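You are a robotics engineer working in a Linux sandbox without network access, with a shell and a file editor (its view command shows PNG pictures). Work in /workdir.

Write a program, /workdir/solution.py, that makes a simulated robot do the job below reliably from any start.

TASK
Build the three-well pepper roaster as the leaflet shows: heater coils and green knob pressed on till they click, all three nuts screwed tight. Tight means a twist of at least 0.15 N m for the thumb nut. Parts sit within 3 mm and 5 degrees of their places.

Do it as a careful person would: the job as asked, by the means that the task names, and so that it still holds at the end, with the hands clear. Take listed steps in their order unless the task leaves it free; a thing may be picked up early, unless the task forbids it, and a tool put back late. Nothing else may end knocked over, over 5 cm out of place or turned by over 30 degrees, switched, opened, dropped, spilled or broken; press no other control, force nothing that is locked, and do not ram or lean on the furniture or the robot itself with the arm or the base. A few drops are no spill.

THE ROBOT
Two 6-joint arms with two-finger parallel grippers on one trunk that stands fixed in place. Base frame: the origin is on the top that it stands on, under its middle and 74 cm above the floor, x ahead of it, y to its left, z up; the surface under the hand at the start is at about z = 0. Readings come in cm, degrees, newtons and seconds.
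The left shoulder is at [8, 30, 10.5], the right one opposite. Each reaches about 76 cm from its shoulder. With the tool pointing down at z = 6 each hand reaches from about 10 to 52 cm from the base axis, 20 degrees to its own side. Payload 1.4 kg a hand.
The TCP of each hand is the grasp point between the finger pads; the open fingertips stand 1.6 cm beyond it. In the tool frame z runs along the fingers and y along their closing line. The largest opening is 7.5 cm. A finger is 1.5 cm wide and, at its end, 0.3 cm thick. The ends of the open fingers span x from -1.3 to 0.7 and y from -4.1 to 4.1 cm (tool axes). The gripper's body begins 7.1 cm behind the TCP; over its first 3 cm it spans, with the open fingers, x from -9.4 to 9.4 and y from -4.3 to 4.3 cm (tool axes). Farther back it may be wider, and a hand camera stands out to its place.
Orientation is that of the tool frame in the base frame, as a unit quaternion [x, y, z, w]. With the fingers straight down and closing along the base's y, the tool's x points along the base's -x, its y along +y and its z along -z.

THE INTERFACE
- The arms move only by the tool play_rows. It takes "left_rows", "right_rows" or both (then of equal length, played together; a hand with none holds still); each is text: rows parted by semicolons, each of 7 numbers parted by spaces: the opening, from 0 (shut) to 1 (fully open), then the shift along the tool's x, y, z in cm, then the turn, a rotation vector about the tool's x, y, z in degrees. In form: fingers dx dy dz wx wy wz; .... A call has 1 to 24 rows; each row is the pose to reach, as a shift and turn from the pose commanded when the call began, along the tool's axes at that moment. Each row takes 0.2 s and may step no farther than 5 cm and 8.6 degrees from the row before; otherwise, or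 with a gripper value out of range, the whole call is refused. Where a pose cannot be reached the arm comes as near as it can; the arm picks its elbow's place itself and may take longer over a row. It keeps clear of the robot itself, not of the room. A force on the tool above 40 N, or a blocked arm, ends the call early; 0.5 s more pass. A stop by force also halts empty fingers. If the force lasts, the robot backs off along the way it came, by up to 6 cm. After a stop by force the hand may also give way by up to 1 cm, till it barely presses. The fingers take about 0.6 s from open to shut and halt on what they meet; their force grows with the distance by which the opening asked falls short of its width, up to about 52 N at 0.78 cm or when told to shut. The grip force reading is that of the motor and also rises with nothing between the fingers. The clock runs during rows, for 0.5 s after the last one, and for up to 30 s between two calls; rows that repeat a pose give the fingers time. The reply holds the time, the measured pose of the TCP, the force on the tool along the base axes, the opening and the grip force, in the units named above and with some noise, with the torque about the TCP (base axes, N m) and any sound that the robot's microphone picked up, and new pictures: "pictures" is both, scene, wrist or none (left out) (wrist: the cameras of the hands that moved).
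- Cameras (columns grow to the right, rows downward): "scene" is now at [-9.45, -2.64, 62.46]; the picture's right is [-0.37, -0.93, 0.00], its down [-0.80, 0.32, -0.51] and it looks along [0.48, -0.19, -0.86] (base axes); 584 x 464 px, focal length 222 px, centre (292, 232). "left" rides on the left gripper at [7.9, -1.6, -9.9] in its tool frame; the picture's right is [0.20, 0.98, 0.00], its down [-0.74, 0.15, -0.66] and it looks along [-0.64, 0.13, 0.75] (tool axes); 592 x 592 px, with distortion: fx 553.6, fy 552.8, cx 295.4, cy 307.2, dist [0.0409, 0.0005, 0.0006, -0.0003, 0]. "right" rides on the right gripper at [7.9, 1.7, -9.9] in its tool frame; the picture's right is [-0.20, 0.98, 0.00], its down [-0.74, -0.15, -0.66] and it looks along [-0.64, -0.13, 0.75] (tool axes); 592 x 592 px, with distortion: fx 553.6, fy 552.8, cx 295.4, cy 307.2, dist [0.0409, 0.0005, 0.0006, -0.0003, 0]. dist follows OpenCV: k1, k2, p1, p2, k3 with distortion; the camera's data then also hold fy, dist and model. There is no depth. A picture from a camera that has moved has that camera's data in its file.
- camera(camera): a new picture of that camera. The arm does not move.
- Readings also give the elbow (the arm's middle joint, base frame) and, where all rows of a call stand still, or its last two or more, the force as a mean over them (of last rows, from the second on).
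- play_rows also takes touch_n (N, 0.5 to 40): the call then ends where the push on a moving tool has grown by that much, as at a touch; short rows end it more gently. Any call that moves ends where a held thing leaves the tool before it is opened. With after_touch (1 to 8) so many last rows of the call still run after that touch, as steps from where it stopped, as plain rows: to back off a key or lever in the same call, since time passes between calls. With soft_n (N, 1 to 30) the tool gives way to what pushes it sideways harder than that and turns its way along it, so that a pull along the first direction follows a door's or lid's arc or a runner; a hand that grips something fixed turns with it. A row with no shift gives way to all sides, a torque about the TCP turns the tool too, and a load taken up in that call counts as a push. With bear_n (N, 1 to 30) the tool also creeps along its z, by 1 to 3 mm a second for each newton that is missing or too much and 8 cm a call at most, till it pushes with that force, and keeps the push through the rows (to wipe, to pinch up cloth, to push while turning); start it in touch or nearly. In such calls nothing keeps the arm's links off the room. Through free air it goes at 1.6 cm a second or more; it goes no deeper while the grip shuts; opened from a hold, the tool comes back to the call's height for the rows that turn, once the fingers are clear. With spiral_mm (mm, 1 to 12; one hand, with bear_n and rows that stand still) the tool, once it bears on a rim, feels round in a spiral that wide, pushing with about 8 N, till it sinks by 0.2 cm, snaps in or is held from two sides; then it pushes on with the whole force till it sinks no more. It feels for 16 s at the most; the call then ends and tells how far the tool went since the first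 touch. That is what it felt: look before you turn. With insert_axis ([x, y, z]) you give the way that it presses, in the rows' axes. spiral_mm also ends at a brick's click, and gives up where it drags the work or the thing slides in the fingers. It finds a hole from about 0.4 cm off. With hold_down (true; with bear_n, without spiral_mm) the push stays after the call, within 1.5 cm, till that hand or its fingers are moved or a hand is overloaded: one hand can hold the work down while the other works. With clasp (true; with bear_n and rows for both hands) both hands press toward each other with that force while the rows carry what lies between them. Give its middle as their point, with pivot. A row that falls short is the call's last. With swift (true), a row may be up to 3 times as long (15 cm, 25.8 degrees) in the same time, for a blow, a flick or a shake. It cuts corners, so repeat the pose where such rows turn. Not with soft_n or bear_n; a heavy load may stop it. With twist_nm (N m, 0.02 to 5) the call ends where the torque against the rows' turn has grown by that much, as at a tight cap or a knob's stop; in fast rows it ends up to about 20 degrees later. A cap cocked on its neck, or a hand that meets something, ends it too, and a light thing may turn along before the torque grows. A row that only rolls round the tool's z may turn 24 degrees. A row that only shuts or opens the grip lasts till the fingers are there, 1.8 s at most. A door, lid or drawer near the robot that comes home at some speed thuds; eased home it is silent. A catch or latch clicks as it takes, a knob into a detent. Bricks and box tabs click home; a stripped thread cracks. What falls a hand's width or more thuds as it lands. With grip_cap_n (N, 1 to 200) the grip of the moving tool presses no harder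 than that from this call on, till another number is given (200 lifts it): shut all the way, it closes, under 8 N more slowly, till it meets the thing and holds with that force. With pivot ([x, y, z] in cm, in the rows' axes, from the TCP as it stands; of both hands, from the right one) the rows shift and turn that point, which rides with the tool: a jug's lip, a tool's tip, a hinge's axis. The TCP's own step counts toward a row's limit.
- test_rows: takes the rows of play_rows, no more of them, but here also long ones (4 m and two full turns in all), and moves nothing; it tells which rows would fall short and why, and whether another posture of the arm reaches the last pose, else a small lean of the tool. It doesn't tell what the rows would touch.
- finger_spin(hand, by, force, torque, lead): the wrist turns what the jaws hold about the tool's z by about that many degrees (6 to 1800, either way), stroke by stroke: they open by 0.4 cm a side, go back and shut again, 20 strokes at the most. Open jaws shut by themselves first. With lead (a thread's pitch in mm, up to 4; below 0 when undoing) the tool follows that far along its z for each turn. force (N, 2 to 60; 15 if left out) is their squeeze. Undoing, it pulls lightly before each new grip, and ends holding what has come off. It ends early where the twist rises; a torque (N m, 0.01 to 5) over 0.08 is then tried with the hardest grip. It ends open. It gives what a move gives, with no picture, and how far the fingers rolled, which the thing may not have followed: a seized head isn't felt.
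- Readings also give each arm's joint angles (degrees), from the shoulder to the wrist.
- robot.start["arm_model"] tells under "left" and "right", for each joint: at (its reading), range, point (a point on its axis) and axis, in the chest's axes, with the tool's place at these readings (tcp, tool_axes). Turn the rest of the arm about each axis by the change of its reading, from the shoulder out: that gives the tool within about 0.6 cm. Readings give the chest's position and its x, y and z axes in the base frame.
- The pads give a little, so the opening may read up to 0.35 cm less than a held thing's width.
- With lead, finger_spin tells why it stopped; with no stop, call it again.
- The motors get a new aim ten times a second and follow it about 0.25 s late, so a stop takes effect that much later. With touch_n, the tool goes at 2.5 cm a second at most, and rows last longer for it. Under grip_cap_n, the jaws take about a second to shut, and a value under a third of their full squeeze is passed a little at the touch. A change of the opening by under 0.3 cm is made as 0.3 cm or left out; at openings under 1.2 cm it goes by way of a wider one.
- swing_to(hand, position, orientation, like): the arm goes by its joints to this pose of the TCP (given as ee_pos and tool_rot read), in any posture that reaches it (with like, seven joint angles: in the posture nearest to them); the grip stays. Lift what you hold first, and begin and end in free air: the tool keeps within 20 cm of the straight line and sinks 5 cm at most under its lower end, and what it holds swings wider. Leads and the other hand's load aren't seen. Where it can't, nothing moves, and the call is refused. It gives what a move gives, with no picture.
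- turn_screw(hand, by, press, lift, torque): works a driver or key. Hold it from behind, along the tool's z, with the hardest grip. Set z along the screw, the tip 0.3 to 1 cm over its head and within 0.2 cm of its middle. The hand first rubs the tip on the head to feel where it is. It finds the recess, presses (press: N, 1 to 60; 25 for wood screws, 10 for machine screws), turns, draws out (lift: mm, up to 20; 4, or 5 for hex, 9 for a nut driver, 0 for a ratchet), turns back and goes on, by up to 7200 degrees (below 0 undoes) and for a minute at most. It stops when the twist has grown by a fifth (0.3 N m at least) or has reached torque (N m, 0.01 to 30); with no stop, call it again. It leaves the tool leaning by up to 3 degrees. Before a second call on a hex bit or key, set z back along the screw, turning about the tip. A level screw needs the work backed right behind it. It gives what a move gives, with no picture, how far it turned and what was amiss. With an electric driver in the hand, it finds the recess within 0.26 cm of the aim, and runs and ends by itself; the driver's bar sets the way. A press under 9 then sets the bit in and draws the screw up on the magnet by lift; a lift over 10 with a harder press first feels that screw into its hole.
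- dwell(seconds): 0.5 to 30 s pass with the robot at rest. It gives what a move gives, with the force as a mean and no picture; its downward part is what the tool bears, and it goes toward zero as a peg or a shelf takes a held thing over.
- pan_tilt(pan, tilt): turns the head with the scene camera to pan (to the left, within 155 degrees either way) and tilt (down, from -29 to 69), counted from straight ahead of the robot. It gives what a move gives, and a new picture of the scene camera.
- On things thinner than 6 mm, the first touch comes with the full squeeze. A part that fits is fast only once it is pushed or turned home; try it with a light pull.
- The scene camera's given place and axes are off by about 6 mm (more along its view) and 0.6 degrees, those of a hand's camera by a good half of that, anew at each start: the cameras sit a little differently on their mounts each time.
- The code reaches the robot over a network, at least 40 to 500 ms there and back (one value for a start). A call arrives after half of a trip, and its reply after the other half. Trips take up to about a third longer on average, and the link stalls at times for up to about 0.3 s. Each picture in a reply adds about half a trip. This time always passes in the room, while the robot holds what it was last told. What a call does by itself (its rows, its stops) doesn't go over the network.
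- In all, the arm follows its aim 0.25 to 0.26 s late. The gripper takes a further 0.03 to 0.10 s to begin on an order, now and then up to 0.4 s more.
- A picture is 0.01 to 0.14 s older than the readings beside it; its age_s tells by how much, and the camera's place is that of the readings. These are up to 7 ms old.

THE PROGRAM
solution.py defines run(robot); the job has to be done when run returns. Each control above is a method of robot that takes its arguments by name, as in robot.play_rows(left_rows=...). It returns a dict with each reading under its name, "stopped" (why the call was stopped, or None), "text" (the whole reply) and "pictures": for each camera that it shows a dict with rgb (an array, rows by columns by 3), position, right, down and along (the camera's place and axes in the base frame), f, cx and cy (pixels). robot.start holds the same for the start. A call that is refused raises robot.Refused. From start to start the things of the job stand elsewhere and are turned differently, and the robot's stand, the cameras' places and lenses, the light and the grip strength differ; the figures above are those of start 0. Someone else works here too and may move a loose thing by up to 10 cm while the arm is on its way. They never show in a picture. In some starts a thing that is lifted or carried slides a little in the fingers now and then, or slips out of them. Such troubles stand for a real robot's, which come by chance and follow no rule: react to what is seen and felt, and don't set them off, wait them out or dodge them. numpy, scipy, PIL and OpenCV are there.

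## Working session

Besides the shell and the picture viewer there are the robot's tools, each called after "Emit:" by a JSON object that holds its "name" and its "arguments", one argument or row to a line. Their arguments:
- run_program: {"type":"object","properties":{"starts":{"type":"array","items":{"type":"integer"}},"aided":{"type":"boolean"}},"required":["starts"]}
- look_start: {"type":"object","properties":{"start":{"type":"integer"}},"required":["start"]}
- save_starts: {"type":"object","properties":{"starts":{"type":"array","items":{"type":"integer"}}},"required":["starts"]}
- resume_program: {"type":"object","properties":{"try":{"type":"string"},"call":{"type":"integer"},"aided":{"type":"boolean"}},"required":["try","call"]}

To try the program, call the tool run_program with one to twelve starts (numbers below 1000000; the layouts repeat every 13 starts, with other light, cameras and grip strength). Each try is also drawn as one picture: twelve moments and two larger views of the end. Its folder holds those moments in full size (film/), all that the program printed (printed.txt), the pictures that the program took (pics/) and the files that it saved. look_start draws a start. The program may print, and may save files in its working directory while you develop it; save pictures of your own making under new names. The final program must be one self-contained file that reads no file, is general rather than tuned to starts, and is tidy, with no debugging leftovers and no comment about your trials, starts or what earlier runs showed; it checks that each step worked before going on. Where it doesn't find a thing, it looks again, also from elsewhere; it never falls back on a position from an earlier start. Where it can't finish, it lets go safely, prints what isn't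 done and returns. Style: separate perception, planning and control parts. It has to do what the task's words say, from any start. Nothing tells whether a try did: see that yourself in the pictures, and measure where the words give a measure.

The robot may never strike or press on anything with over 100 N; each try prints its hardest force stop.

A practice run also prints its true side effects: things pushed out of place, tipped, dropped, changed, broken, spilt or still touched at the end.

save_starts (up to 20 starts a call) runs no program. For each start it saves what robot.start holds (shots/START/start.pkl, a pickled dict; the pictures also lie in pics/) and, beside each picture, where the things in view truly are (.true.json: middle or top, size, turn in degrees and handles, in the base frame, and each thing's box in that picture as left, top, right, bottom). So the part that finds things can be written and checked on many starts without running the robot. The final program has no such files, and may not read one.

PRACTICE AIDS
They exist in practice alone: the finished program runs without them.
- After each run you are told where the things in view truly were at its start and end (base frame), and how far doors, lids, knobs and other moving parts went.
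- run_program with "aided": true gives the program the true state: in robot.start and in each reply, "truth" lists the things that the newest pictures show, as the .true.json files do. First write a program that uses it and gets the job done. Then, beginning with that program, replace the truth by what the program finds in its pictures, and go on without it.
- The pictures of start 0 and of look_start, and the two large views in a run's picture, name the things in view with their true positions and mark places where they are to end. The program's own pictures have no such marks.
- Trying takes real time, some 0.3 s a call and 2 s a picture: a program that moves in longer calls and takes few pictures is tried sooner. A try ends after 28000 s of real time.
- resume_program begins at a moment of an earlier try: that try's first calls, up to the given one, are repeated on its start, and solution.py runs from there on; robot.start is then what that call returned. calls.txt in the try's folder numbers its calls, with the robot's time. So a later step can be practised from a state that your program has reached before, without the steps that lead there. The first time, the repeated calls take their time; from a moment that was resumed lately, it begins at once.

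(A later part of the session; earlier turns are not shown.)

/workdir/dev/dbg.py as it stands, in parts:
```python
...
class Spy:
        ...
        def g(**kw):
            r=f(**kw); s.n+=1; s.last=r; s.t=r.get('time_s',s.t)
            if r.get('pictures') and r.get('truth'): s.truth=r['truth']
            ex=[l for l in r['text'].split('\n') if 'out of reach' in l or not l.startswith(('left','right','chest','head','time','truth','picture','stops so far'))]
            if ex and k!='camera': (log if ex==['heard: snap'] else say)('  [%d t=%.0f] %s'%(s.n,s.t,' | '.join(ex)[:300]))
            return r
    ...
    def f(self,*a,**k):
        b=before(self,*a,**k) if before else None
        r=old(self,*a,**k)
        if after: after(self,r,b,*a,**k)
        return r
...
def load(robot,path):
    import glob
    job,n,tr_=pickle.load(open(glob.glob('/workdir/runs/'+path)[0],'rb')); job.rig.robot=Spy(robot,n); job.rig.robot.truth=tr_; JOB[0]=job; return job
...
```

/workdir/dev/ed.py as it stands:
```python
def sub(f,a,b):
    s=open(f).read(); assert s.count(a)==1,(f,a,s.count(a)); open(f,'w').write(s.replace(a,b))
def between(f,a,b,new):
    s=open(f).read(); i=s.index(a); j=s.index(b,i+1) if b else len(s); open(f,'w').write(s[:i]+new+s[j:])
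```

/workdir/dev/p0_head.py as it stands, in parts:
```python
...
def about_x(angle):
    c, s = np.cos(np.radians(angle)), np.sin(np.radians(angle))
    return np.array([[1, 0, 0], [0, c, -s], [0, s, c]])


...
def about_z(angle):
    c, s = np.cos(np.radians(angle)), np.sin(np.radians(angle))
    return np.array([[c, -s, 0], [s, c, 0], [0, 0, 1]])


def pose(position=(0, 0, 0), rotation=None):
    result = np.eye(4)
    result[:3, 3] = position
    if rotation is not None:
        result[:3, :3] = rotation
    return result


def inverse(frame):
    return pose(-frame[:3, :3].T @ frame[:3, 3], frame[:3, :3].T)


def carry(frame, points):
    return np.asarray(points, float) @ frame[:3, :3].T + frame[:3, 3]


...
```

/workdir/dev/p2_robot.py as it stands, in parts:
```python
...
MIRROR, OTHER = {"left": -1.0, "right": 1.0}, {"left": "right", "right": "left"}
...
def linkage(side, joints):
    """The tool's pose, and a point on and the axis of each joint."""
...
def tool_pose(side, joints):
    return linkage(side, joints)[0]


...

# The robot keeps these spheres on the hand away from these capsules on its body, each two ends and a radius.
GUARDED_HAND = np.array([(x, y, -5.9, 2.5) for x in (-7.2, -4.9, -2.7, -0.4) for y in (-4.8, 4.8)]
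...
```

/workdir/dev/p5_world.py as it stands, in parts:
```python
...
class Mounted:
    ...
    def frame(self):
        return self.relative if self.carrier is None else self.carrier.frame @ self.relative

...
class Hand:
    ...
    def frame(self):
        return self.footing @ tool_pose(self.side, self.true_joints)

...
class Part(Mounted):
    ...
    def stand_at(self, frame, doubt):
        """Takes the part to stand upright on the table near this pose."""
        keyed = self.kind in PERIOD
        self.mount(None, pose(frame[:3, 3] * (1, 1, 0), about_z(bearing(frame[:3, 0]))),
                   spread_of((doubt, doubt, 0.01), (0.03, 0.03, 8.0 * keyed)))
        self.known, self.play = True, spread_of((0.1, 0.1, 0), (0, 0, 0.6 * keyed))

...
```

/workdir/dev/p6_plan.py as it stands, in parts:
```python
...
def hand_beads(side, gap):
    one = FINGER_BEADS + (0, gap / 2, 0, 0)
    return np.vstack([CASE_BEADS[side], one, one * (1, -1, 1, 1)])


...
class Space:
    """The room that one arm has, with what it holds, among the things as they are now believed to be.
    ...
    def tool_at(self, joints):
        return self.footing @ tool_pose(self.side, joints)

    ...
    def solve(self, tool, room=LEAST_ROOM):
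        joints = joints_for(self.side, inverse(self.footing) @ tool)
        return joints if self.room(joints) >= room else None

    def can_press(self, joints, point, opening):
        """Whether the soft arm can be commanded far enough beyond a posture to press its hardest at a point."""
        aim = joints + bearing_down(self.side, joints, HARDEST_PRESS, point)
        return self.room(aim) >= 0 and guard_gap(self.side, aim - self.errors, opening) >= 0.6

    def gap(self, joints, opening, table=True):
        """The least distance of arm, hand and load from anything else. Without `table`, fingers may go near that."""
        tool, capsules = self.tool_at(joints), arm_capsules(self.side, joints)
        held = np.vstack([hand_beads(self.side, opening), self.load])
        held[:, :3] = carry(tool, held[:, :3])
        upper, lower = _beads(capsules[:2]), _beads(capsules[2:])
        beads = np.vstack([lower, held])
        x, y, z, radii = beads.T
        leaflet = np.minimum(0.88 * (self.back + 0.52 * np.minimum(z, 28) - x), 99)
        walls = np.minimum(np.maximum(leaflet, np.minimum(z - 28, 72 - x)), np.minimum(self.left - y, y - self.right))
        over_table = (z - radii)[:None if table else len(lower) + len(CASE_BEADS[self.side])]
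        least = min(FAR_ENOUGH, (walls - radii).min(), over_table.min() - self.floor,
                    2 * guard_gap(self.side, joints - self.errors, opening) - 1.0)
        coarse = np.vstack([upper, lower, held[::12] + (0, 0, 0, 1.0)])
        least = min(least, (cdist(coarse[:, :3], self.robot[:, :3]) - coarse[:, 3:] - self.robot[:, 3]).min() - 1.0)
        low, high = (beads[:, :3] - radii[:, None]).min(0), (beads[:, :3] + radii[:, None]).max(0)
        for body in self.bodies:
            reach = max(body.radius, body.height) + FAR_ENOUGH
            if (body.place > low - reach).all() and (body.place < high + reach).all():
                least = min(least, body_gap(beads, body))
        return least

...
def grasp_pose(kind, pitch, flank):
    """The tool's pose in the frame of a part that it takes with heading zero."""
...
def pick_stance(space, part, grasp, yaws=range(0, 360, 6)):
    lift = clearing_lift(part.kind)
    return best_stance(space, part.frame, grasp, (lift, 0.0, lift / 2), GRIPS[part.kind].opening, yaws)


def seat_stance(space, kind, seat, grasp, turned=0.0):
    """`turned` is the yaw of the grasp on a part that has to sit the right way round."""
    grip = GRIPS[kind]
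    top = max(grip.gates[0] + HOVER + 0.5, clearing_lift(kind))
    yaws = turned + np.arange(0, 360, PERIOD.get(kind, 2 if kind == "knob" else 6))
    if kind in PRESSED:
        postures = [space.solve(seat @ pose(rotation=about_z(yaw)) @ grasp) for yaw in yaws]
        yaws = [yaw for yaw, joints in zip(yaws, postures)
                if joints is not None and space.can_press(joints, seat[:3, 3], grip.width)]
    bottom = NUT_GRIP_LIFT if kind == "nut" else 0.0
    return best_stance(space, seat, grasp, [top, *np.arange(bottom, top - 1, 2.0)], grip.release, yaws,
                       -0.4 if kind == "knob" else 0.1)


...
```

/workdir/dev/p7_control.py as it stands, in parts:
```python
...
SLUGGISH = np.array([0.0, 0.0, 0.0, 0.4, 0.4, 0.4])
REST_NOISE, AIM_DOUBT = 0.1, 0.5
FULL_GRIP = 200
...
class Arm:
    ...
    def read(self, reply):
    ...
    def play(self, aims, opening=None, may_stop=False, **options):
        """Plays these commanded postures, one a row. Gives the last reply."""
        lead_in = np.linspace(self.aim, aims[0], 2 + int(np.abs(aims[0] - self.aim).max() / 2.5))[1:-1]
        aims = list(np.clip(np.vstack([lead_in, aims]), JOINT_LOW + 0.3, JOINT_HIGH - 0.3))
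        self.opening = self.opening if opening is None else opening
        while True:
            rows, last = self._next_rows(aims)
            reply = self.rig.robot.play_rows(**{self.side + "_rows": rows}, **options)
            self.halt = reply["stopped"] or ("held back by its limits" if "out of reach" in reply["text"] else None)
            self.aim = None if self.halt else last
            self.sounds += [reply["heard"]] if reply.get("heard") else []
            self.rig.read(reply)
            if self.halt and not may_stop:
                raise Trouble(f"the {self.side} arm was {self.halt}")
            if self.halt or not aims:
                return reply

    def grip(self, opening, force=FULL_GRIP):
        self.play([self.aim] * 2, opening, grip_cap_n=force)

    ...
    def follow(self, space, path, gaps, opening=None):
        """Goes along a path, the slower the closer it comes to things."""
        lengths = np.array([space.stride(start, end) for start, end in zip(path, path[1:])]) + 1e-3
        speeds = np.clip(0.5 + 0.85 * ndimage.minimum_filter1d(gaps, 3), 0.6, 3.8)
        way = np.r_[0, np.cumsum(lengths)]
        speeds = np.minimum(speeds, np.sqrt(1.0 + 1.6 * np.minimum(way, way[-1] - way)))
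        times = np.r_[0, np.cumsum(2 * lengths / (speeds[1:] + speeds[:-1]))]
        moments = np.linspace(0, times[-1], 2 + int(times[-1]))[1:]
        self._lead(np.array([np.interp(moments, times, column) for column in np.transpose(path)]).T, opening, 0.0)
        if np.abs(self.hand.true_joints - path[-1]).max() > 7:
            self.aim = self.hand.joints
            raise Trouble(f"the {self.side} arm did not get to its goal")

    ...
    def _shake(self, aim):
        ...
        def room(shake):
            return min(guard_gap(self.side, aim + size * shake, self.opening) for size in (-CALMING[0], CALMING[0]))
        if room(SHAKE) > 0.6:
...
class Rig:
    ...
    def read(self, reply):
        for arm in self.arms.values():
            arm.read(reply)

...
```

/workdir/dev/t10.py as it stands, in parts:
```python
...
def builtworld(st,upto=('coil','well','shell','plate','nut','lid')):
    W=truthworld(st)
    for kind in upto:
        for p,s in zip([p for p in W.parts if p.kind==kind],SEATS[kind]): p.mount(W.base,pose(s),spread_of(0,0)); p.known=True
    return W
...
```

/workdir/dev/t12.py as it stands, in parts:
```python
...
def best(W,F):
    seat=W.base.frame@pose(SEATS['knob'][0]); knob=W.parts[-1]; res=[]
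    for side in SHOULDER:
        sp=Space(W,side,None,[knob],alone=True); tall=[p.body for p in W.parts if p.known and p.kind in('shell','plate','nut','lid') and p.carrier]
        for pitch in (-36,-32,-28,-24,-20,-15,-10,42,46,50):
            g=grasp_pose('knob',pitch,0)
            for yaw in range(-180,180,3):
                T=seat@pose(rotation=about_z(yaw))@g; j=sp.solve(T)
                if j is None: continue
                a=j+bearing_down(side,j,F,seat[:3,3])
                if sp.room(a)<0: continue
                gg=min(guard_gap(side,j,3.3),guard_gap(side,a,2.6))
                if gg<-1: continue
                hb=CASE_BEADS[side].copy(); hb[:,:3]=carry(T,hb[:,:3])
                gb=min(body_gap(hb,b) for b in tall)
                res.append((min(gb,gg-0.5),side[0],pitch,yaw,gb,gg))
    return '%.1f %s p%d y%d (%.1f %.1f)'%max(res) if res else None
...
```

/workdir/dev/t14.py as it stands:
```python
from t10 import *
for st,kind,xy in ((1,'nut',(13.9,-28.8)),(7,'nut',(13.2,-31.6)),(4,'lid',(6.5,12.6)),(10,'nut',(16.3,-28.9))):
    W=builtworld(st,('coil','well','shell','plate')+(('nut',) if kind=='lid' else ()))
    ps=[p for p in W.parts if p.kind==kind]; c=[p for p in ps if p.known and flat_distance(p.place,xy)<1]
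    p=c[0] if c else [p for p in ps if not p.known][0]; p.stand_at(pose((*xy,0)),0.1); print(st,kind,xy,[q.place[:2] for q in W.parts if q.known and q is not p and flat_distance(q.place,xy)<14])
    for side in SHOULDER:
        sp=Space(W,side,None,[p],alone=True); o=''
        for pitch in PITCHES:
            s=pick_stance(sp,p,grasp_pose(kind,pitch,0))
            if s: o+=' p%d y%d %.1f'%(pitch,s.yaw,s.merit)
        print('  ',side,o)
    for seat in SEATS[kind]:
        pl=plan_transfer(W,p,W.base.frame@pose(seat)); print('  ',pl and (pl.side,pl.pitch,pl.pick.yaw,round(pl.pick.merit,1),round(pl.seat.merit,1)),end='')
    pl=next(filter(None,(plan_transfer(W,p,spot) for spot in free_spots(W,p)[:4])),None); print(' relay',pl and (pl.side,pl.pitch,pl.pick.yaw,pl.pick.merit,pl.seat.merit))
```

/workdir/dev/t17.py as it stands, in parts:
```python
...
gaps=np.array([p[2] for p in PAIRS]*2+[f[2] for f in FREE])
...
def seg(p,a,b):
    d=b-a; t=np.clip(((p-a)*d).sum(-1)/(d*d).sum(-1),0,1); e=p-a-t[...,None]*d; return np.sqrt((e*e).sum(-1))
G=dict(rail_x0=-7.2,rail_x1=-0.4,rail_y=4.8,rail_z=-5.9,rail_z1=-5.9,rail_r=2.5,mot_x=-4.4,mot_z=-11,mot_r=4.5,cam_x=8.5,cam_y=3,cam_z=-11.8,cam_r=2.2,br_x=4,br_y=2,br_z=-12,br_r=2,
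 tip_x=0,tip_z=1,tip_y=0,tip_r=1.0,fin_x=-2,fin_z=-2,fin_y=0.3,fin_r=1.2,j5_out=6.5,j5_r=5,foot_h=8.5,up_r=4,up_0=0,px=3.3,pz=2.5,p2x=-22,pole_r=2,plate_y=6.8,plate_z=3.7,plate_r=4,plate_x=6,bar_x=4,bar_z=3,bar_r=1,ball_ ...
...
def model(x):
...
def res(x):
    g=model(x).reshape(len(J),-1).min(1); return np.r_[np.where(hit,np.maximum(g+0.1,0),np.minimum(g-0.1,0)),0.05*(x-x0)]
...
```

```bash
cd /workdir/dev; cat > /tmp/t.py <<'EOF'
import sys; sys.path.insert(0,'/workdir/dev')
from t17 import *
x=np.load('/tmp/guard1.npy'); M=model(x); g=M.reshape(len(J),-1).min(1); o=[]
for i,(run,info,gap,a,b,s,d) in enumerate(PAIRS):
    if run=='027_start7' and info[0]==2:
        tip=(T[i]@inverse(grasp_pose('nut',info[1],0)))[:3,3]
        if 8<abs(tip[1])<18: o.append('y%.0f z%.0f p%d h%.0f gap%.0f: x%.1f m%.1f/%.1f %s'%(tip[1],tip[2],info[1],info[2],gap,tip[0],g[i],g[i+n],np.unravel_index(M[i+n].argmin(),M.shape[1:])[0]))
print(' | '.join(sorted(o)))
print([(round(tool_pose('right',f[3])[1,3]),f[1][1],round(f[1][2]),round(tool_pose('right',f[3])[0,3],1)) for f in FREE if f[0]=='027_start7' and f[1][0]==2])
EOF
python /tmp/t.py
```

```text
y-10 z1 p-10 h22 gap2: x1.7 m0.2/-0.1 5 | y-10 z1 p-10 h24 gap8: x2.6 m0.1/-0.1 4 | y-10 z1 p-28 h72 gap4: x8.9 m0.9/0.1 2 | y-10 z1 p14 h117 gap2: x1.7 m0.6/0.1 2 | y-11 z-0 p-20 h-57 gap2: x11.6 m0.8/0.0 3 | y-11 z-0 p-28 h106 gap4: x14.3 m0.8/0.0 2 | y-11 z-0 p0 h173 gap2: x6.2 m0.2/-0.6 2 | y-11 z0 p-20 h38 gap4: x3.5 m0.1/-0.5 5 | y-11 z0 p0 h136 gap4: x6.2 m0.0/-0.6 5 | y-11 z1 p-10 h47 gap4: x4.4 m-0.0/0.1 5 | y-11 z6 p-20 h90 gap8: x8.9 m0.3/-0.5 2 | y-12 z-0 p0 h61 gap4: x4.4 m-0.0/-0.6 5 | y-12 z0 p0 h-16 gap4: x4.4 m-0.1/-0.1 4 | y-12 z1 p-10 h-37 gap2: x7.1 m0.6/0.1 3 | y-12 z1 p-20 h173 gap4: x12.5 m0.0/-0.8 2 | y-12 z1 p0 h147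 gap8: x7.1 m0.5/-0.1 4 | y-12 z6 p0 h164 gap8: x4.4 m0.5/-0.3 2 | y-13 z0 p-10 h51 gap4: x3.5 m0.5/-0.2 5 | y-13 z0 p-20 h90 gap2: x11.6 m1.5/0.8 5 | y-13 z0 p0 h155 gap2: x6.2 m0.4/-0.0 2 | y-13 z2 p-20 h154 gap4: x12.5 m0.4/-0.7 2 | y-14 z0 p0 h22 gap2: x7.1 m0.4/-0.0 3 | y-14 z0 p14 h156 gap4: x9.8 m-0.1/-0.5 3 | y-14 z1 p0 h-49 gap4: x10.7 m0.9/0.5 3 | y-15 z-0 p-28 h63 gap4: x6.2 m-0.3/-0.6 4 | y-15 z0 p0 h162 gap2: x13.4 m0.5/0.1 3 | y-15 z1 p-10 h133 gap8: x11.6 m0.0/-0.3 3 | y-15 z1 p-10 h93 gap4: x3.5 m0.4/-0.7 2 | y-15 z1 p-20 h-57 gap8: x12.5 m0.1/-0.4 3 | y-15 z1 p0 h-15 gap4: x10.7 m0.6/0.1 3 | y-15 z1 p14 h153 gap4: x11.6 m0.8/0.2 3 | y-16 z0 p0 h163 gap4: x15.2 m0.6/0.3 3 | y-16 z1 p-10 h45 gap2: x5.3 m0.5/-0.1 4 | y-16 z1 p-20 h90 gap2: x8.0 m0.9/0.5 5 | y-16 z1 p0 h147 gap4: x12.5 m0.3/-0.2 3 | y-16 z3 p28 h135 gap4: x11.6 m0.9/0.4 3 | y-17 z0 p-28 h85 gap2: x8.9 m-0.3/-1.0 4 | y-17 z0 p0 h61 gap4: x17.0 m0.9/0.5 1 | y-17 z1 p-10 h142 gap8: x13.4 m0.4/-0.1 3 | y-17 z1 p-10 h148 gap4: x15.2 m0.6/0.1 3 | y-17 z1 p-10 h50 gap4: x7.1 m0.1/-0.4 3 | y-17 z1 p0 h103 gap4: x12.5 m0.6/0.4 3 | y-17 z1 p0 h124 gap4: x13.4 m0.4/-0.0 3 | y-17 z1 p14 h105 gap2: x13.4 m0.3/-0.1 3 | y-17 z2 p-28 h87 gap4: x4.4 m0.5/-0.1 2 | y-17 z2 p28 h-22 gap2: x13.4 m-0.1/-0.6 3 | y-17 z5 p-20 h153 gap2: x12.5 m2.0/1.3 3 | y-18 z-0 p-10 h89 gap8: x13.4 m0.8/0.2 1 | y-18 z0 p0 h11 gap4: x10.7 m0.7/-0.1 3 | y-18 z1 p0 h121 gap4: x14.3 m0.5/-0.0 3 | y-18 z4 p0 h176 gap4: x16.1 m0.6/0.5 1 | y-8 z-0 p-28 h-39 gap4: x5.3 m0.3/-0.2 3 | y-8 z1 p-20 h49 gap2: x7.1 m0.5/-0.2 5 | y-8 z1 p14 h-27 gap4: x11.6 m-0.2/-0.9 2 | y-8 z4 p-20 h124 gap8: x13.4 m0.4/-0.2 2 | y-8 z5 p-10 h89 gap4: x8.0 m-0.0/-0.8 2 | y-8 z6 p14 h55 gap8: x2.6 m-0.3/-0.8 2 | y-9 z-0 p0 h56 gap4: x7.1 m0.4/-0.2 5 | y-9 z0 p-20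 h-12 gap4: x2.6 m0.0/0.4 4 | y-9 z0 p0 h25 gap2: x6.2 m0.5/-0.1 5 | y-9 z1 p0 h126 gap2: x8.9 m1.2/0.5 2 | y-9 z1 p0 h18 gap2: x4.4 m-0.1/-0.1 5 | y-9 z1 p14 h-16 gap4: x4.4 m0.0/-0.1 5 | y-9 z1 p14 h65 gap4: x6.2 m0.2/0.2 4 | y-9 z1 p14 h66 gap8: x6.2 m0.6/0.3 2 | y-9 z2 p0 h180 gap4: x9.8 m0.7/0.4 2 | y-9 z4 p-20 h50 gap8: x4.4 m0.1/-0.5 2 | y10 z0 p0 h187 gap8: x8.9 m0.3/0.1 5 | y10 z1 p-20 h189 gap4: x13.4 m-0.1/-0.7 5 | y10 z2 p-20 h158 gap4: x17.0 m2.2/1.8 4 | y12 z0 p-10 h18 gap4: x5.3 m0.7/0.0 4 | y8 z-0 p-10 h-18 gap2: x6.2 m0.9/0.1 5 | y8 z-0 p14 h24 gap2: x4.4 m-0.2/-0.4 5 | y8 z1 p-10 h167 gap8: x8.0 m-0.0/-0.1 5 | y8 z1 p-10 h171 gap4: x8.9 m0.0/-0.2 5 | y8 z1 p0 h80 gap4: x5.3 m-0.1/-0.8 2 | y8 z3 p14 h149 gap4: x4.4 m0.3/0.1 2 | y9 z-0 p0 h28 gap8: x1.7 m0.1/0.0 5 | y9 z-0 p28 h122 gap2: x7.1 m0.0/-0.6 5 | y9 z0 p14 h59 gap2: x10.7 m-0.2/-1.0 2 | y9 z1 p-20 h149 gap4: x15.2 m1.3/1.3 4 | y9 z1 p0 h161 gap2: x5.3 m0.3/-0.1 4
[(12, np.int64(0), -34, np.float64(7.0)), (-2, np.int64(14), -29, np.float64(7.6)), (14, np.int64(28), 134, np.float64(1.3)), (-13, np.int64(0), 82, np.float64(0.8)), (-3, np.int64(-20), -42, np.float64(5.5)), (-12, np.int64(14), 7, np.float64(0.4)), (-2, np.int64(0), -42, np.float64(9.7)), (-11, np.int64(14), 162, np.float64(1.2)), (-13, np.int64(-28), 31, np.float64(1.1)), (-13, np.int64(28), -14, np.float64(6.5)), (14, np.int64(-10), -35, np.float64(6.2)), (-7, np.int64(0), -45, np.float64(9.7)), (11, np.int64(0), 10, np.float64(0.7)), (-12, np.int64(14), -10, np.float64(1.3)), (-10, np.int64(28), 162, np.float64(1.4)), (-10, np.int64(-10), -36, np.float64(3.5)), (7, np.int64(28), -23, np.float64(9.2)), (-11, np.int64(0), -40, np.float64(7.0)), (-13, np.int64(14), 132, np.float64(1.1)), (-12, np.int64(0), 40, np.float64(0.7)), (-11,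 np.int64(0), 21, np.float64(0.7)), (-7, np.int64(-10), -53, np.float64(10.7)), (-8, np.int64(-28), -48, np.float64(4.7)), (10, np.int64(14), 138, np.float64(1.1)), (-12, np.int64(0), 8, np.float64(0.7)), (-11, np.int64(0), -40, np.float64(7.0)), (-11, np.int64(28), -20, np.float64(8.3)), (11, np.int64(-28), -3, np.float64(1.2)), (-7, np.int64(-28), -24, np.float64(1.2)), (13, np.int64(0), 2, np.float64(0.7)), (-14, np.int64(-20), 29, np.float64(1.0)), (-12, np.int64(-20), 9, np.float64(1.0)), (8, np.int64(-10), -43, np.float64(10.7)), (10, np.int64(28), 104, np.float64(1.0)), (13, np.int64(28), 144, np.float64(1.3)), (-15, np.int64(-28), 52, np.float64(1.0)), (-11, np.int64(28), 66, np.float64(0.5)), (-5, np.int64(-20), -41, np.float64(3.7)), (-10, np.int64(28), 144, np.float64(1.3)), (-3, np.int64(-28), -53, np.float64(9.1)), (12, np.int64(28), 165, np.float64(1.4))]
```

```bash
cd /workdir/dev; python - <<'EOF'
from ed import *
between('t17.py','G=dict(','def res(','''G=dict(a_x=-7.9,a_y=4.8,a_z=-6.7,b_x=-0.3,b_y=4.8,b_z=-4.6,c_x=0,c_y=4,c_z=-8,d_x=-8,d_y=3,d_z=-10,cam_x=8.2,cam_y=2,cam_z=-12.3,cam_r=0.1,br_x=7,br_y=2,br_z=-10,
 tip_x=0,tip_z=0.6,tip_y=0.5,fin_x=-0.3,fin_z=-1.8,fin_y=0.0,j5_out=7.8,j5_r=0.8,foot_h=8.5,foot_r=4.5,up_r=5.8,up_0=-0.8,px=3.0,pz=3.6,p2x=-22.7,pole_r=3.9,plate_y=7.7,plate_z=4.5,plate_r=5,plate_x=6.3,plate_w=0.1,ball_x=0,ball_z=5,ball_r=5.5,ball_y=0.5,ball_w=0.5)
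names=list(G); x0=np.array(list(G.values()),float); A=np.array
def box(C,c,h): e=np.maximum(np.abs(C-A(c))-np.abs(h),0); return np.sqrt((e*e).sum(-1))
def model(x):
    p=dict(zip(names,x)); a,b,c,d=(A([p[k+'_x'],p[k+'_y'],p[k+'_z'],0]) for k in 'abcd'); S=[v*(1,s,1,1) for v in (a,(2*a+b)/3,(a+2*b)/3,b,c,d) for s in (-1,1)]
    S+=[(p['cam_x'],p['cam_y'],p['cam_z'],p['cam_r']),(p['br_x'],p['br_y'],p['br_z'],0)]
    F=A([(p[k+'_x'],s*p[k+'_y'],p[k+'_z'],0) for k in('tip','fin') for s in(-1,1)]); S=np.tile(np.vstack([S,F]),(len(J),1,1)); S[:,-4:,1]+=gaps[:,None]/2*A([-1,1,-1,1])
    C=np.einsum('nij,nkj->nki',T[:,:3,:3],S[...,:3])+T[:,None,:3,3]
    C=np.concatenate([C,(P[:,4]-p['j5_out']*AX[:,4])[:,None]],1); R=np.c_[S[...,3],np.full(len(C),p['j5_r'])]
    d=[seg(C,A([6,-30,0.]),A([6,-30,p['foot_h']]))-p['foot_r'],seg(C,P[:,1:2]+p['up_0']/26.4*(P[:,2:3]-P[:,1:2]),P[:,2:3])-p['up_r'],seg(C,A([p['px'],0,p['pz']]),A([p['p2x'],0,60.]))-p['pole_r'],
       box(C,[p['plate_x'],-30,0],[p['plate_w'],p['plate_y'],p['plate_z']])-p['plate_r'],box(C,[p['ball_x'],0,0],[p['ball_w'],p['ball_y'],p['ball_z']])-p['ball_r']]
    return (A(d)-R).transpose(1,0,2)
''')
EOF
(python t17.py 1 > /tmp/a.txt & python t17.py 2 > /tmp/b.txt; wait); cat /tmp/a.txt /tmp/b.txt
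```

```text
33.1 a_x=-7.8 a_y=5.2 a_z=-7.9 b_x=-0.2 b_y=3.9 b_z=-2.4 c_x=-0.5 c_y=5.0 c_z=-6.5 d_x=-8.0 d_y=2.2 d_z=-8.5 cam_x=8.6 cam_y=1.7 cam_z=-12.5 cam_r=-1.0 br_x=8.2 br_y=2.0 br_z=-12.6 tip_x=-1.1 tip_z=0.6 tip_y=-4.5 fin_x=-1.0 fin_z=-0.2 fin_y=-0.3 j5_out=7.9 j5_r=-0.3 foot_h=8.5 foot_r=4.5 up_r=6.1 up_0=0.2 px=2.0 pz=5.5 p2x=-18.6 pole_r=3.4 plate_y=7.7 plate_z=5.4 plate_r=4.0 plate_x=7.2 plate_w=-0.0 ball_x=5.9 ball_z=10.6 ball_r=-0.0 ball_y=13.3 ball_w=6.4
[-0.15  0.11  0.49  0.75  1.15] [-1.75 -0.93 -0.46 -0.12  0.04]
[((1, 13), 386), ((3, 6), 93), ((1, 8), 76), ((4, 1), 76), ((3, 15), 75), ((1, 9), 63), ((4, 0), 53), ((4, 2), 51), ((3, 9), 47), ((3, 7), 39), ((2, 13), 37), ((3, 3), 35), ((3, 16), 33), ((4, 4), 32), ((3, 5), 28), ((4, 3), 26), ((2, 1), 21), ((1, 6), 20), ((3, 14), 20), ((3, 1), 20), ((1, 3), 15), ((4, 5), 12), ((1, 7), 12), ((2, 3), 8), ((1, 2), 8), ((2, 11), 8), ((3, 8), 8), ((2, 9), 7), ((2, 7), 7), ((1, 1), 7)]
35.4 a_x=-7.8 a_y=5.5 a_z=-8.4 b_x=-0.1 b_y=3.7 b_z=-1.1 c_x=-0.3 c_y=5.2 c_z=-6.3 d_x=-8.3 d_y=2.5 d_z=-8.8 cam_x=8.2 cam_y=2.0 cam_z=-12.7 cam_r=0.2 br_x=7.6 br_y=1.5 br_z=-12.7 tip_x=-2.0 tip_z=1.5 tip_y=-0.7 fin_x=-0.2 fin_z=-2.7 fin_y=0.4 j5_out=7.6 j5_r=0.2 foot_h=8.5 foot_r=4.5 up_r=6.0 up_0=0.2 px=2.2 pz=5.2 p2x=-19.5 pole_r=3.4 plate_y=7.9 plate_z=5.9 plate_r=3.8 plate_x=7.2 plate_w=0.0 ball_x=4.3 ball_z=8.5 ball_r=-0.0 ball_y=8.6 ball_w=5.1
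[-0.19  0.15  0.52  0.8   1.27] [-1.79 -0.81 -0.48 -0.14  0.13]
[((1, 12), 370), ((3, 6), 159), ((1, 8), 79), ((3, 9), 67), ((1, 9), 63), ((3, 7), 52), ((4, 5), 51), ((3, 3), 47), ((2, 12), 39), ((4, 4), 33), ((4, 3), 32), ((4, 1), 31), ((3, 8), 27), ((2, 1), 25), ((3, 5), 22), ((1, 13), 19), ((3, 1), 19), ((3, 14), 16), ((1, 6), 15), ((4, 2), 15), ((1, 3), 14), ((4, 7), 11), ((1, 7), 11), ((2, 7), 11), ((2, 9), 10), ((3, 17), 10), ((2, 11), 10), ((1, 1), 9), ((3, 4), 8), ((1, 2), 8)]
```

```bash
cd /workdir/dev; sed -i "s/-p\['ball_r'\]\]/-4.0]/; s/-p\['plate_r'\],/-4.0,/; s/ball_r=5.5,ball_y=0.5,ball_w=0.5/ball_y=1.5,ball_w=1.5/; s/plate_r=5,//; s/plate_w=0.1/plate_w=0.8/; s/a_x=-7.9,a_y=4.8,a_z=-6.7,b_x=-0.3,b_y=4.8,b_z=-4.6,c_x=0,c_y=4,c_z=-8/a_x=-7.9,a_y=5.2,a_z=-7.7,b_x=-0.3,b_y=4.0,b_z=-3,c_x=-0.4,c_y=5,c_z=-6.5/" t17.py; (python t17.py 1 > /tmp/a.txt & python t17.py 2 > /tmp/b.txt; wait); cat /tmp/a.txt /tmp/b.txt
```

```text
51.6 a_x=-7.7 a_y=5.1 a_z=-6.7 b_x=-0.2 b_y=4.4 b_z=-3.0 c_x=-0.4 c_y=5.2 c_z=-6.6 d_x=-8.1 d_y=2.4 d_z=-8.0 cam_x=8.3 cam_y=2.5 cam_z=-11.6 cam_r=-1.0 br_x=8.2 br_y=2.0 br_z=-12.5 tip_x=-0.6 tip_z=0.0 tip_y=-4.8 fin_x=-0.9 fin_z=-0.1 fin_y=-0.2 j5_out=8.2 j5_r=0.4 foot_h=8.2 foot_r=4.6 up_r=6.0 up_0=0.2 px=2.3 pz=3.7 p2x=-23.0 pole_r=4.3 plate_y=7.8 plate_z=4.9 plate_x=7.1 plate_w=0.0 ball_x=-1.2 ball_z=4.5 ball_y=3.5 ball_w=0.5
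[-0.3   0.22  0.58  0.88  4.66] [-1.96 -1.05 -0.62 -0.21  0.3 ]
[((1, 13), 390), ((3, 15), 93), ((3, 6), 81), ((2, 1), 74), ((1, 8), 72), ((1, 9), 66), ((3, 7), 49), ((3, 9), 46), ((2, 13), 44), ((3, 3), 38), ((2, 7), 36), ((3, 16), 34), ((3, 1), 31), ((3, 14), 29), ((3, 5), 26), ((1, 6), 25), ((2, 6), 19), ((2, 11), 17), ((2, 3), 16), ((2, 14), 15), ((2, 17), 13), ((1, 7), 13), ((1, 3), 12), ((2, 5), 10), ((2, 15), 10), ((3, 17), 9), ((4, 7), 9), ((2, 0), 8), ((1, 2), 8), ((4, 1), 8)]
54.4 a_x=-7.7 a_y=5.1 a_z=-7.1 b_x=-0.2 b_y=3.7 b_z=-1.2 c_x=-0.4 c_y=5.1 c_z=-5.9 d_x=-8.1 d_y=2.3 d_z=-8.4 cam_x=7.8 cam_y=1.3 cam_z=-12.8 cam_r=-0.6 br_x=8.2 br_y=1.9 br_z=-12.4 tip_x=-0.9 tip_z=-0.3 tip_y=-0.2 fin_x=-0.7 fin_z=-3.5 fin_y=-1.1 j5_out=7.7 j5_r=0.9 foot_h=8.0 foot_r=5.0 up_r=6.0 up_0=-0.1 px=2.4 pz=4.3 p2x=-23.0 pole_r=4.2 plate_y=7.9 plate_z=5.1 plate_x=7.2 plate_w=-0.0 ball_x=-0.7 ball_z=4.4 ball_y=3.2 ball_w=-0.4
[-0.31  0.25  0.64  0.98  4.73] [-2.25 -1.13 -0.59 -0.23  0.28]
[((1, 13), 391), ((3, 6), 162), ((1, 8), 82), ((2, 1), 72), ((1, 9), 70), ((3, 9), 68), ((3, 7), 59), ((2, 13), 42), ((3, 3), 42), ((2, 7), 32), ((2, 6), 29), ((3, 1), 29), ((3, 14), 24), ((3, 5), 22), ((3, 8), 22), ((1, 6), 21), ((2, 9), 19), ((2, 5), 17), ((2, 11), 15), ((2, 3), 14), ((2, 15), 14), ((1, 7), 12), ((4, 7), 11), ((3, 4), 10), ((2, 18), 10), ((1, 3), 9), ((1, 1), 9), ((4, 1), 9), ((2, 0), 7), ((1, 2), 7)]
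```

```bash
cd /workdir/dev; cat > /tmp/e1.py <<'EOF'
import sys; sys.path.insert(0,'/workdir/dev')
from ed import *
between('p2_robot.py','# The robot keeps these spheres',None,'''# The robot keeps these points of a right hand out of these capsules on its body, each two ends and a radius.
GUARDED_HAND = np.array([(x, sign * y, z) for sign in (-1, 1) for x, y, z in
                         ((-7.7, 5.1, -6.7), (-5.2, 4.9, -5.5), (-2.7, 4.6, -4.2), (-0.2, 4.4, -3.0), (-0.4, 5.2, -6.6),
                          (-8.1, 2.4, -8.0), (-0.9, 1.8, -0.1))] + [(8.2, 2.0, -12.5)])
GUARDED_BODY = ([(2.3, 0, 3.7, -23, 0, 60, 4.3), (-0.7, -3.5, 4.5, -0.7, 3.5, 4.5, 4.0)]
                + [(6, y, 0, 6, y, 8.2, 4.6) for y in (-30, 30)]
                + [(7.1, y - 7.8, z, 7.1, y + 7.8, z, 4.0) for y in (-30, 30) for z in (2.0, 4.9)])


def guard_gap(side, joints):
    """How far a commanded posture is from those that the robot refuses, lest it meet itself."""
    tool, points, axes = linkage(side, joints)
    places = np.vstack([carry(tool, GUARDED_HAND * (1, MIRROR[side], 1)), points[4] - 8.6 * MIRROR[side] * axes[4]])[:, None]
    body = np.vstack([GUARDED_BODY, np.r_[points[1], points[2], 6.0]])
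    starts, spans = body[:, :3], body[:, 3:6] - body[:, :3]
    shares = np.clip(((places - starts) * spans).sum(-1) / (spans ** 2).sum(-1), 0, 1)
    return (np.linalg.norm(places - starts - shares[..., None] * spans, axis=-1) - body[:, 6]).min()


''')
sub('p6_plan.py','guard_gap(self.side, joints - self.errors, opening)','guard_gap(self.side, joints - self.errors)')
sub('p6_plan.py','guard_gap(self.side, aim - self.errors, opening)','guard_gap(self.side, aim - self.errors)')
sub('p6_plan.py','def can_press(self, joints, point, opening)','def can_press(self, joints, point)')
sub('p6_plan.py','seat[:3, 3], grip.width)]','seat[:3, 3])]')
sub('p7_control.py','aim + size * shake, self.opening)','aim + size * shake)')
between('p7_control.py','            self.halt = reply["stopped"] or','            if self.halt and not may_stop','''            self.halt, short = reply["stopped"], "out of reach" in reply["text"]
            self.aim = None if self.halt or short else last
            self.sounds += [reply["heard"]] if reply.get("heard") else []
            self.rig.read(reply)
            if short and not self.halt and np.abs(self.hand.joints - last).max() > ASTRAY:
                self.halt = "held back by its own limits"
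''')
sub('p7_control.py','path[-1]).max() > 7:','path[-1]).max() > ASTRAY:')
sub('p7_control.py','REST_NOISE, AIM_DOUBT = 0.1, 0.5','REST_NOISE, AIM_DOUBT, ASTRAY = 0.1, 0.5, 7.0')
EOF
python /tmp/e1.py; sed -i 's/guard_gap(side,j,[0-9.]*)/guard_gap(side,j)/g; s/guard_gap(side,a,2.6)/guard_gap(side,a)/g' t10.py t11.py t12.py t15.py
cat > /tmp/t.py <<'EOF'
import sys; sys.path.insert(0,'/workdir/dev')
from t16 import *
for run in ('025_start2','026_start2','027_start7'):
    G=np.array([(guard_gap('right',p[3]),guard_gap('right',p[4])) for p in PAIRS if p[0]==run]); print(run,np.percentile(G,[0,2,10,50,90,98,100],axis=0).T.tolist().__repr__()[:0],np.percentile(G[:,0],[0,2,10,50]),np.percentile(G[:,1],[50,90,98,100]))
G=np.array([(guard_gap('right',p[3]),guard_gap('right',p[4])) for p in PAIRS if p[0]=='026_start2' and p[1][1]==-36 and p[1][2]==0 and p[1][0][1]<-22]); print(G.T)
EOF
python /tmp/t.py; python t15.py; python t14.py
```

```text
025_start2  [-1.48 -0.42 -0.11  0.42] [-0.34  0.25  0.68  1.29]
026_start2  [-1.87 -0.62 -0.31  0.24] [-0.33  0.1   0.44  1.48]
027_start7  [-1.09 -0.4  -0.11  0.34] [-0.15  0.5   1.14  1.92]
[[ 0.52  0.05  0.43  0.23  0.1  -0.08  0.35  0.47 -0.13  0.26 -0.07  0.5   0.27  0.27  0.63  0.48  0.27 -0.06  0.51  0.27]
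 [-0.01 -0.55 -0.38 -0.33 -0.52 -0.8  -0.24 -0.3  -0.88 -0.33 -0.59 -0.3  -0.24 -0.1  -0.16 -0.34 -0.31 -0.69 -0.31 -0.48]]
1 nut (13.9, -28.8)
   left -36 42:ob-0.7 ft1.6 r2(J6) g1.7 all-3.2|
   right -36 -30:ob0.5 ft1.4 r15(J4) g1.5 all0.5| -24:ob0.1 ft1.6 r15(J4) g1.3 all0.1| -36:ob-0.2 ft1.3 r16(J4) g1.6 all-0.2|
   right -28 -30:ob1.1 ft0.7 r17(J4) g1.2 all0.7| -36:ob0.5 ft1.0 r18(J4) g1.0 all0.5| -24:ob0.5 ft0.4 r17(J4) g0.8 all0.4|
   right -20 -30:ob2.0 ft0.0 r19(J4) g0.9 all0.0| -36:ob1.8 ft0.6 r19(J4) g0.5 all0.6| -24:ob1.8 ft-0.4 r19(J4) g0.5 all-0.4|
   right -10 -30:ob3.5 ft-0.3 r20(J4) g0.0 all-0.3| -24:ob3.3 ft-0.8 r21(J4) g0.3 all-0.8| -36:ob3.2 ft0.2 r20(J3) g-0.5 all-1.4|
   right 0 -24:ob4.0 ft-1.0 r21(J3) g-0.6 all-1.6| -18:ob4.0 ft-1.5 r22(J3) g-0.2 all-1.5|
7 nut (13.2, -31.6)
   right -36 -48:ob0.7 ft0.9 r15(J4) g0.5 all0.1| -42:ob-0.1 ft1.1 r15(J4) g0.7 all-0.1| -36:ob-0.3 ft1.0 r15(J4) g0.5 all-0.3|
   right -28 -42:ob0.6 ft0.3 r17(J4) g0.2 all-0.6| -48:ob0.9 ft0.3 r17(J4) g0.2 all-0.7| -36:ob0.6 ft0.2 r17(J4) g-0.1 all-1.3|
   right -20 -48:ob1.8 ft-0.4 r19(J4) g-0.2 all-1.4| -42:ob1.6 ft-0.4 r19(J4) g-0.2 all-1.4| -54:ob1.7 ft-0.1 r19(J4) g-0.6 all-2.2|
   right -10 -48:ob2.9 ft-0.7 r20(J4) g-0.7 all-2.3| -42:ob2.4 ft-1.2 r20(J4) g-0.4 all-1.7|
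   right 0 -42:ob2.4 ft-1.4 r20(J3) g-0.8 all-2.6|
4 lid (6.5, 12.6)
   left -36 -30:ob1.0 ft4.0 r12(J4) g3.9 all-0.3| -36:ob0.9 ft4.0 r11(J4) g3.8 all0.9| 168:ob4.0 ft4.0 r25(J4) g1.3 all1.5|
   left -28 -36:ob2.1 ft4.0 r15(J4) g3.7 all2.0| -42:ob2.0 ft4.0 r14(J4) g3.4 all2.0| -30:ob2.0 ft4.0 r16(J4) g3.6 all0.7|
   left -20 -36:ob3.0 ft4.0 r19(J4) g3.6 all3.0| -42:ob3.2 ft4.0 r18(J4) g3.4 all3.2| -30:ob2.7 ft4.0 r20(J4) g3.2 all2.3|
   left -10 -42:ob3.7 ft4.0 r23(J4) g3.4 all3.7| -48:ob4.0 ft4.0 r23(J4) g3.4 all4.0| -36:ob3.6 ft4.0 r23(J4) g3.1 all3.6|
   left 0 -48:ob4.0 ft4.0 r28(J4) g3.4 all4.0| -54:ob4.0 ft4.0 r28(J4) g3.3 all4.0| -42:ob4.0 ft4.0 r28(J4) g2.9 all4.0|
   left 14 -60:ob4.0 ft3.6 r32(J3) g3.3 all3.6| -132:ob4.0 ft2.8 r33(J3) g3.0 all1.7| -54:ob4.0 ft4.0 r32(J3) g2.9 all3.9|
   left 28 -60:ob4.0 ft3.1 r24(J3) g2.4 all3.1| -132:ob4.0 ft3.0 r26(J3) g2.1 all3.0| -54:ob4.0 ft4.0 r24(J3) g2.0 all3.0|
   right -36 -30:ob1.0 ft4.0 r15(J6) g3.9 all0.3| -36:ob0.9 ft4.0 r7(J6) g3.8 all0.8| -24:ob0.7 ft4.0 r22(J6) g3.4 all0.1|
   right -28 -30:ob2.0 ft4.0 r13(J6) g3.6 all2.0| -24:ob1.7 ft4.0 r20(J6) g3.1 all1.7| -18:ob1.6 ft4.0 r22(J6) g2.6 all1.6|
   right -20 -24:ob2.6 ft4.0 r17(J6) g2.8 all2.6| -30:ob2.7 ft4.0 r11(J6) g3.2 all2.7| -18:ob2.6 ft4.0 r22(J6) g2.4 all2.6|
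   right -10 -24:ob3.4 ft4.0 r14(J6) g2.3 all3.4| -18:ob3.5 ft4.0 r20(J6) g2.0 all3.0| -30:ob3.4 ft4.0 r8(J6) g2.7 all3.4|
   right 0 78:ob4.0 ft2.1 r9(J4) g2.6 all-0.8| 96:ob4.0 ft2.5 r9(J4) g2.5 all1.6| 84:ob4.0 ft2.4 r9(J4) g3.0 all0.1|
   right 14 102:ob4.0 ft4.0 r20(J4) g4.0 all1.4| 108:ob4.0 ft4.0 r20(J4) g3.7 all2.5| 114:ob4.0 ft3.7 r20(J4) g3.3 all3.7|
   right 28 138:ob4.0 ft4.0 r24(J4) g3.5 all4.0| 30:ob4.0 ft3.0 r22(J4) g3.4 all0.2| 144:ob4.0 ft4.0 r23(J4) g3.3 all4.0|
1 nut (13.9, -28.8) [array([ 12.8, -16.1]), array([ 22.3, -33.5])]
   left 
   right  p-28 y330 2.3 p-36 y330 2.2
   ('right', -28, 330, np.float64(2.3), np.float64(1.8))   ('right', -28, 330, np.float64(2.3), np.float64(1.7))   ('right', -28, 330, np.float64(2.3), np.float64(1.9)) relay ('right', -28, 330, np.float64(2.3209812130597296), np.float64(2.193434206387388))
7 nut (13.2, -31.6) [array([ 18. , -37.4]), array([ 13.7, -21.5])]
   left 
   right 
   None   None   None relay None
4 lid (6.5, 12.6) [array([14.7, 14.5])]
   left  p0 y288 2.8 p7 y288 2.8 p14 y294 2.7 p21 y294 2.7 p28 y294 2.7 p35 y300 2.6 p42 y294 2.5 p50 y336 1.5 p-10 y300 2.7 p-20 y300 2.7 p-28 y312 2.7 p-36 y168 2.5
   right  p0 y12 2.7 p7 y102 2.8 p14 y108 2.7 p21 y108 2.7 p28 y108 2.7 p35 y108 2.7 p42 y108 2.7 p50 y108 2.4 p-10 y6 2.6 p-20 y0 2.6 p-28 y354 2.5 p-36 y354 1.8
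   ('left', 21, 294, np.float64(2.7), np.float64(2.7))   ('left', 21, 294, np.float64(2.7), np.float64(2.7))   ('left', 21, 294, np.float64(2.7), np.float64(2.7)) relay ('right', 0, 12, np.float64(2.6892869816924607), np.float64(2.7664018233557046))
10 nut (16.3, -28.9) [array([ 24.7, -32.3]), array([ 22.9, -27.8])]
   left  p35 y270 1.8 p42 y270 1.7
   right  p0 y330 2.1 p-10 y324 2.7 p-20 y312 2.7 p-28 y300 2.4 p-36 y294 2.3
   ('right', -28, 300, np.float64(2.4), np.float64(1.8))   ('left', 35, 270, np.float64(1.8), np.float64(2.2))   ('right', -28, 300, np.float64(2.4), np.float64(1.9)) relay ('right', -10, 324, np.float64(2.735097220302004), np.float64(2.624294286778726))
```

```bash
cd /workdir/dev; cat > /tmp/t.py <<'EOF'
import sys; sys.path.insert(0,'/workdir/dev')
from t10 import *
for st,kind,xy in ((1,'nut',(13.9,-28.8)),(7,'nut',(13.2,-31.6))):
    W=builtworld(st,('coil','well','shell','plate'))
    for q in W.parts:
        if q.kind=='nut': q.known=False
    p=[p for p in W.parts if p.kind==kind][0]; p.stand_at(pose((*xy,0)),0.1); print(st,kind,xy)
    sp=Space(W,'right',None,[p],alone=True)
    for roll in (-24,-16,0,16,24):
        o=''
        for pitch in (-36,-28,-20,-10):
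            g=pose((0,0,0.7+0.03*abs(roll)),about_x(roll))@pose((0,0,-0.7))@grasp_pose(kind,pitch,0); s=pick_stance(sp,p,g)
            if s:
                j=sp.solve(p.frame@pose(rotation=about_z(s.yaw))@g); T=sp.tool_at(j); hb=carry(T,hand_beads('right',4)[:,:3])
                o+=' p%d y%d m%.1f g%.1f gap%.1f low%.2f|'%(pitch,s.yaw,s.merit,guard_gap('right',j),sp.gap(j,4,False),hb[:,2].min())
        print('  ',roll,o)
EOF
python /tmp/t.py
```

```text
1 nut (13.9, -28.8)
   -24  p-28 y330 m2.1 g1.7 gap1.4 low0.21|
   -16  p-36 y330 m1.9 g2.4 gap0.2 low-0.14| p-28 y336 m2.7 g2.2 gap1.7 low0.24| p-20 y336 m2.0 g1.7 gap1.0 low0.24|
   0  p-36 y336 m2.4 g1.3 gap0.8 low0.35| p-28 y324 m2.4 g1.5 gap1.0 low0.35|
   16 
   24 
7 nut (13.2, -31.6)
   -24 
   -16  p-36 y318 m1.9 g1.8 gap0.2 low-0.14| p-28 y318 m2.0 g1.6 gap0.6 low0.24|
   0  p-36 y318 m2.0 g0.7 gap0.5 low0.35|
   16 
   24 
```

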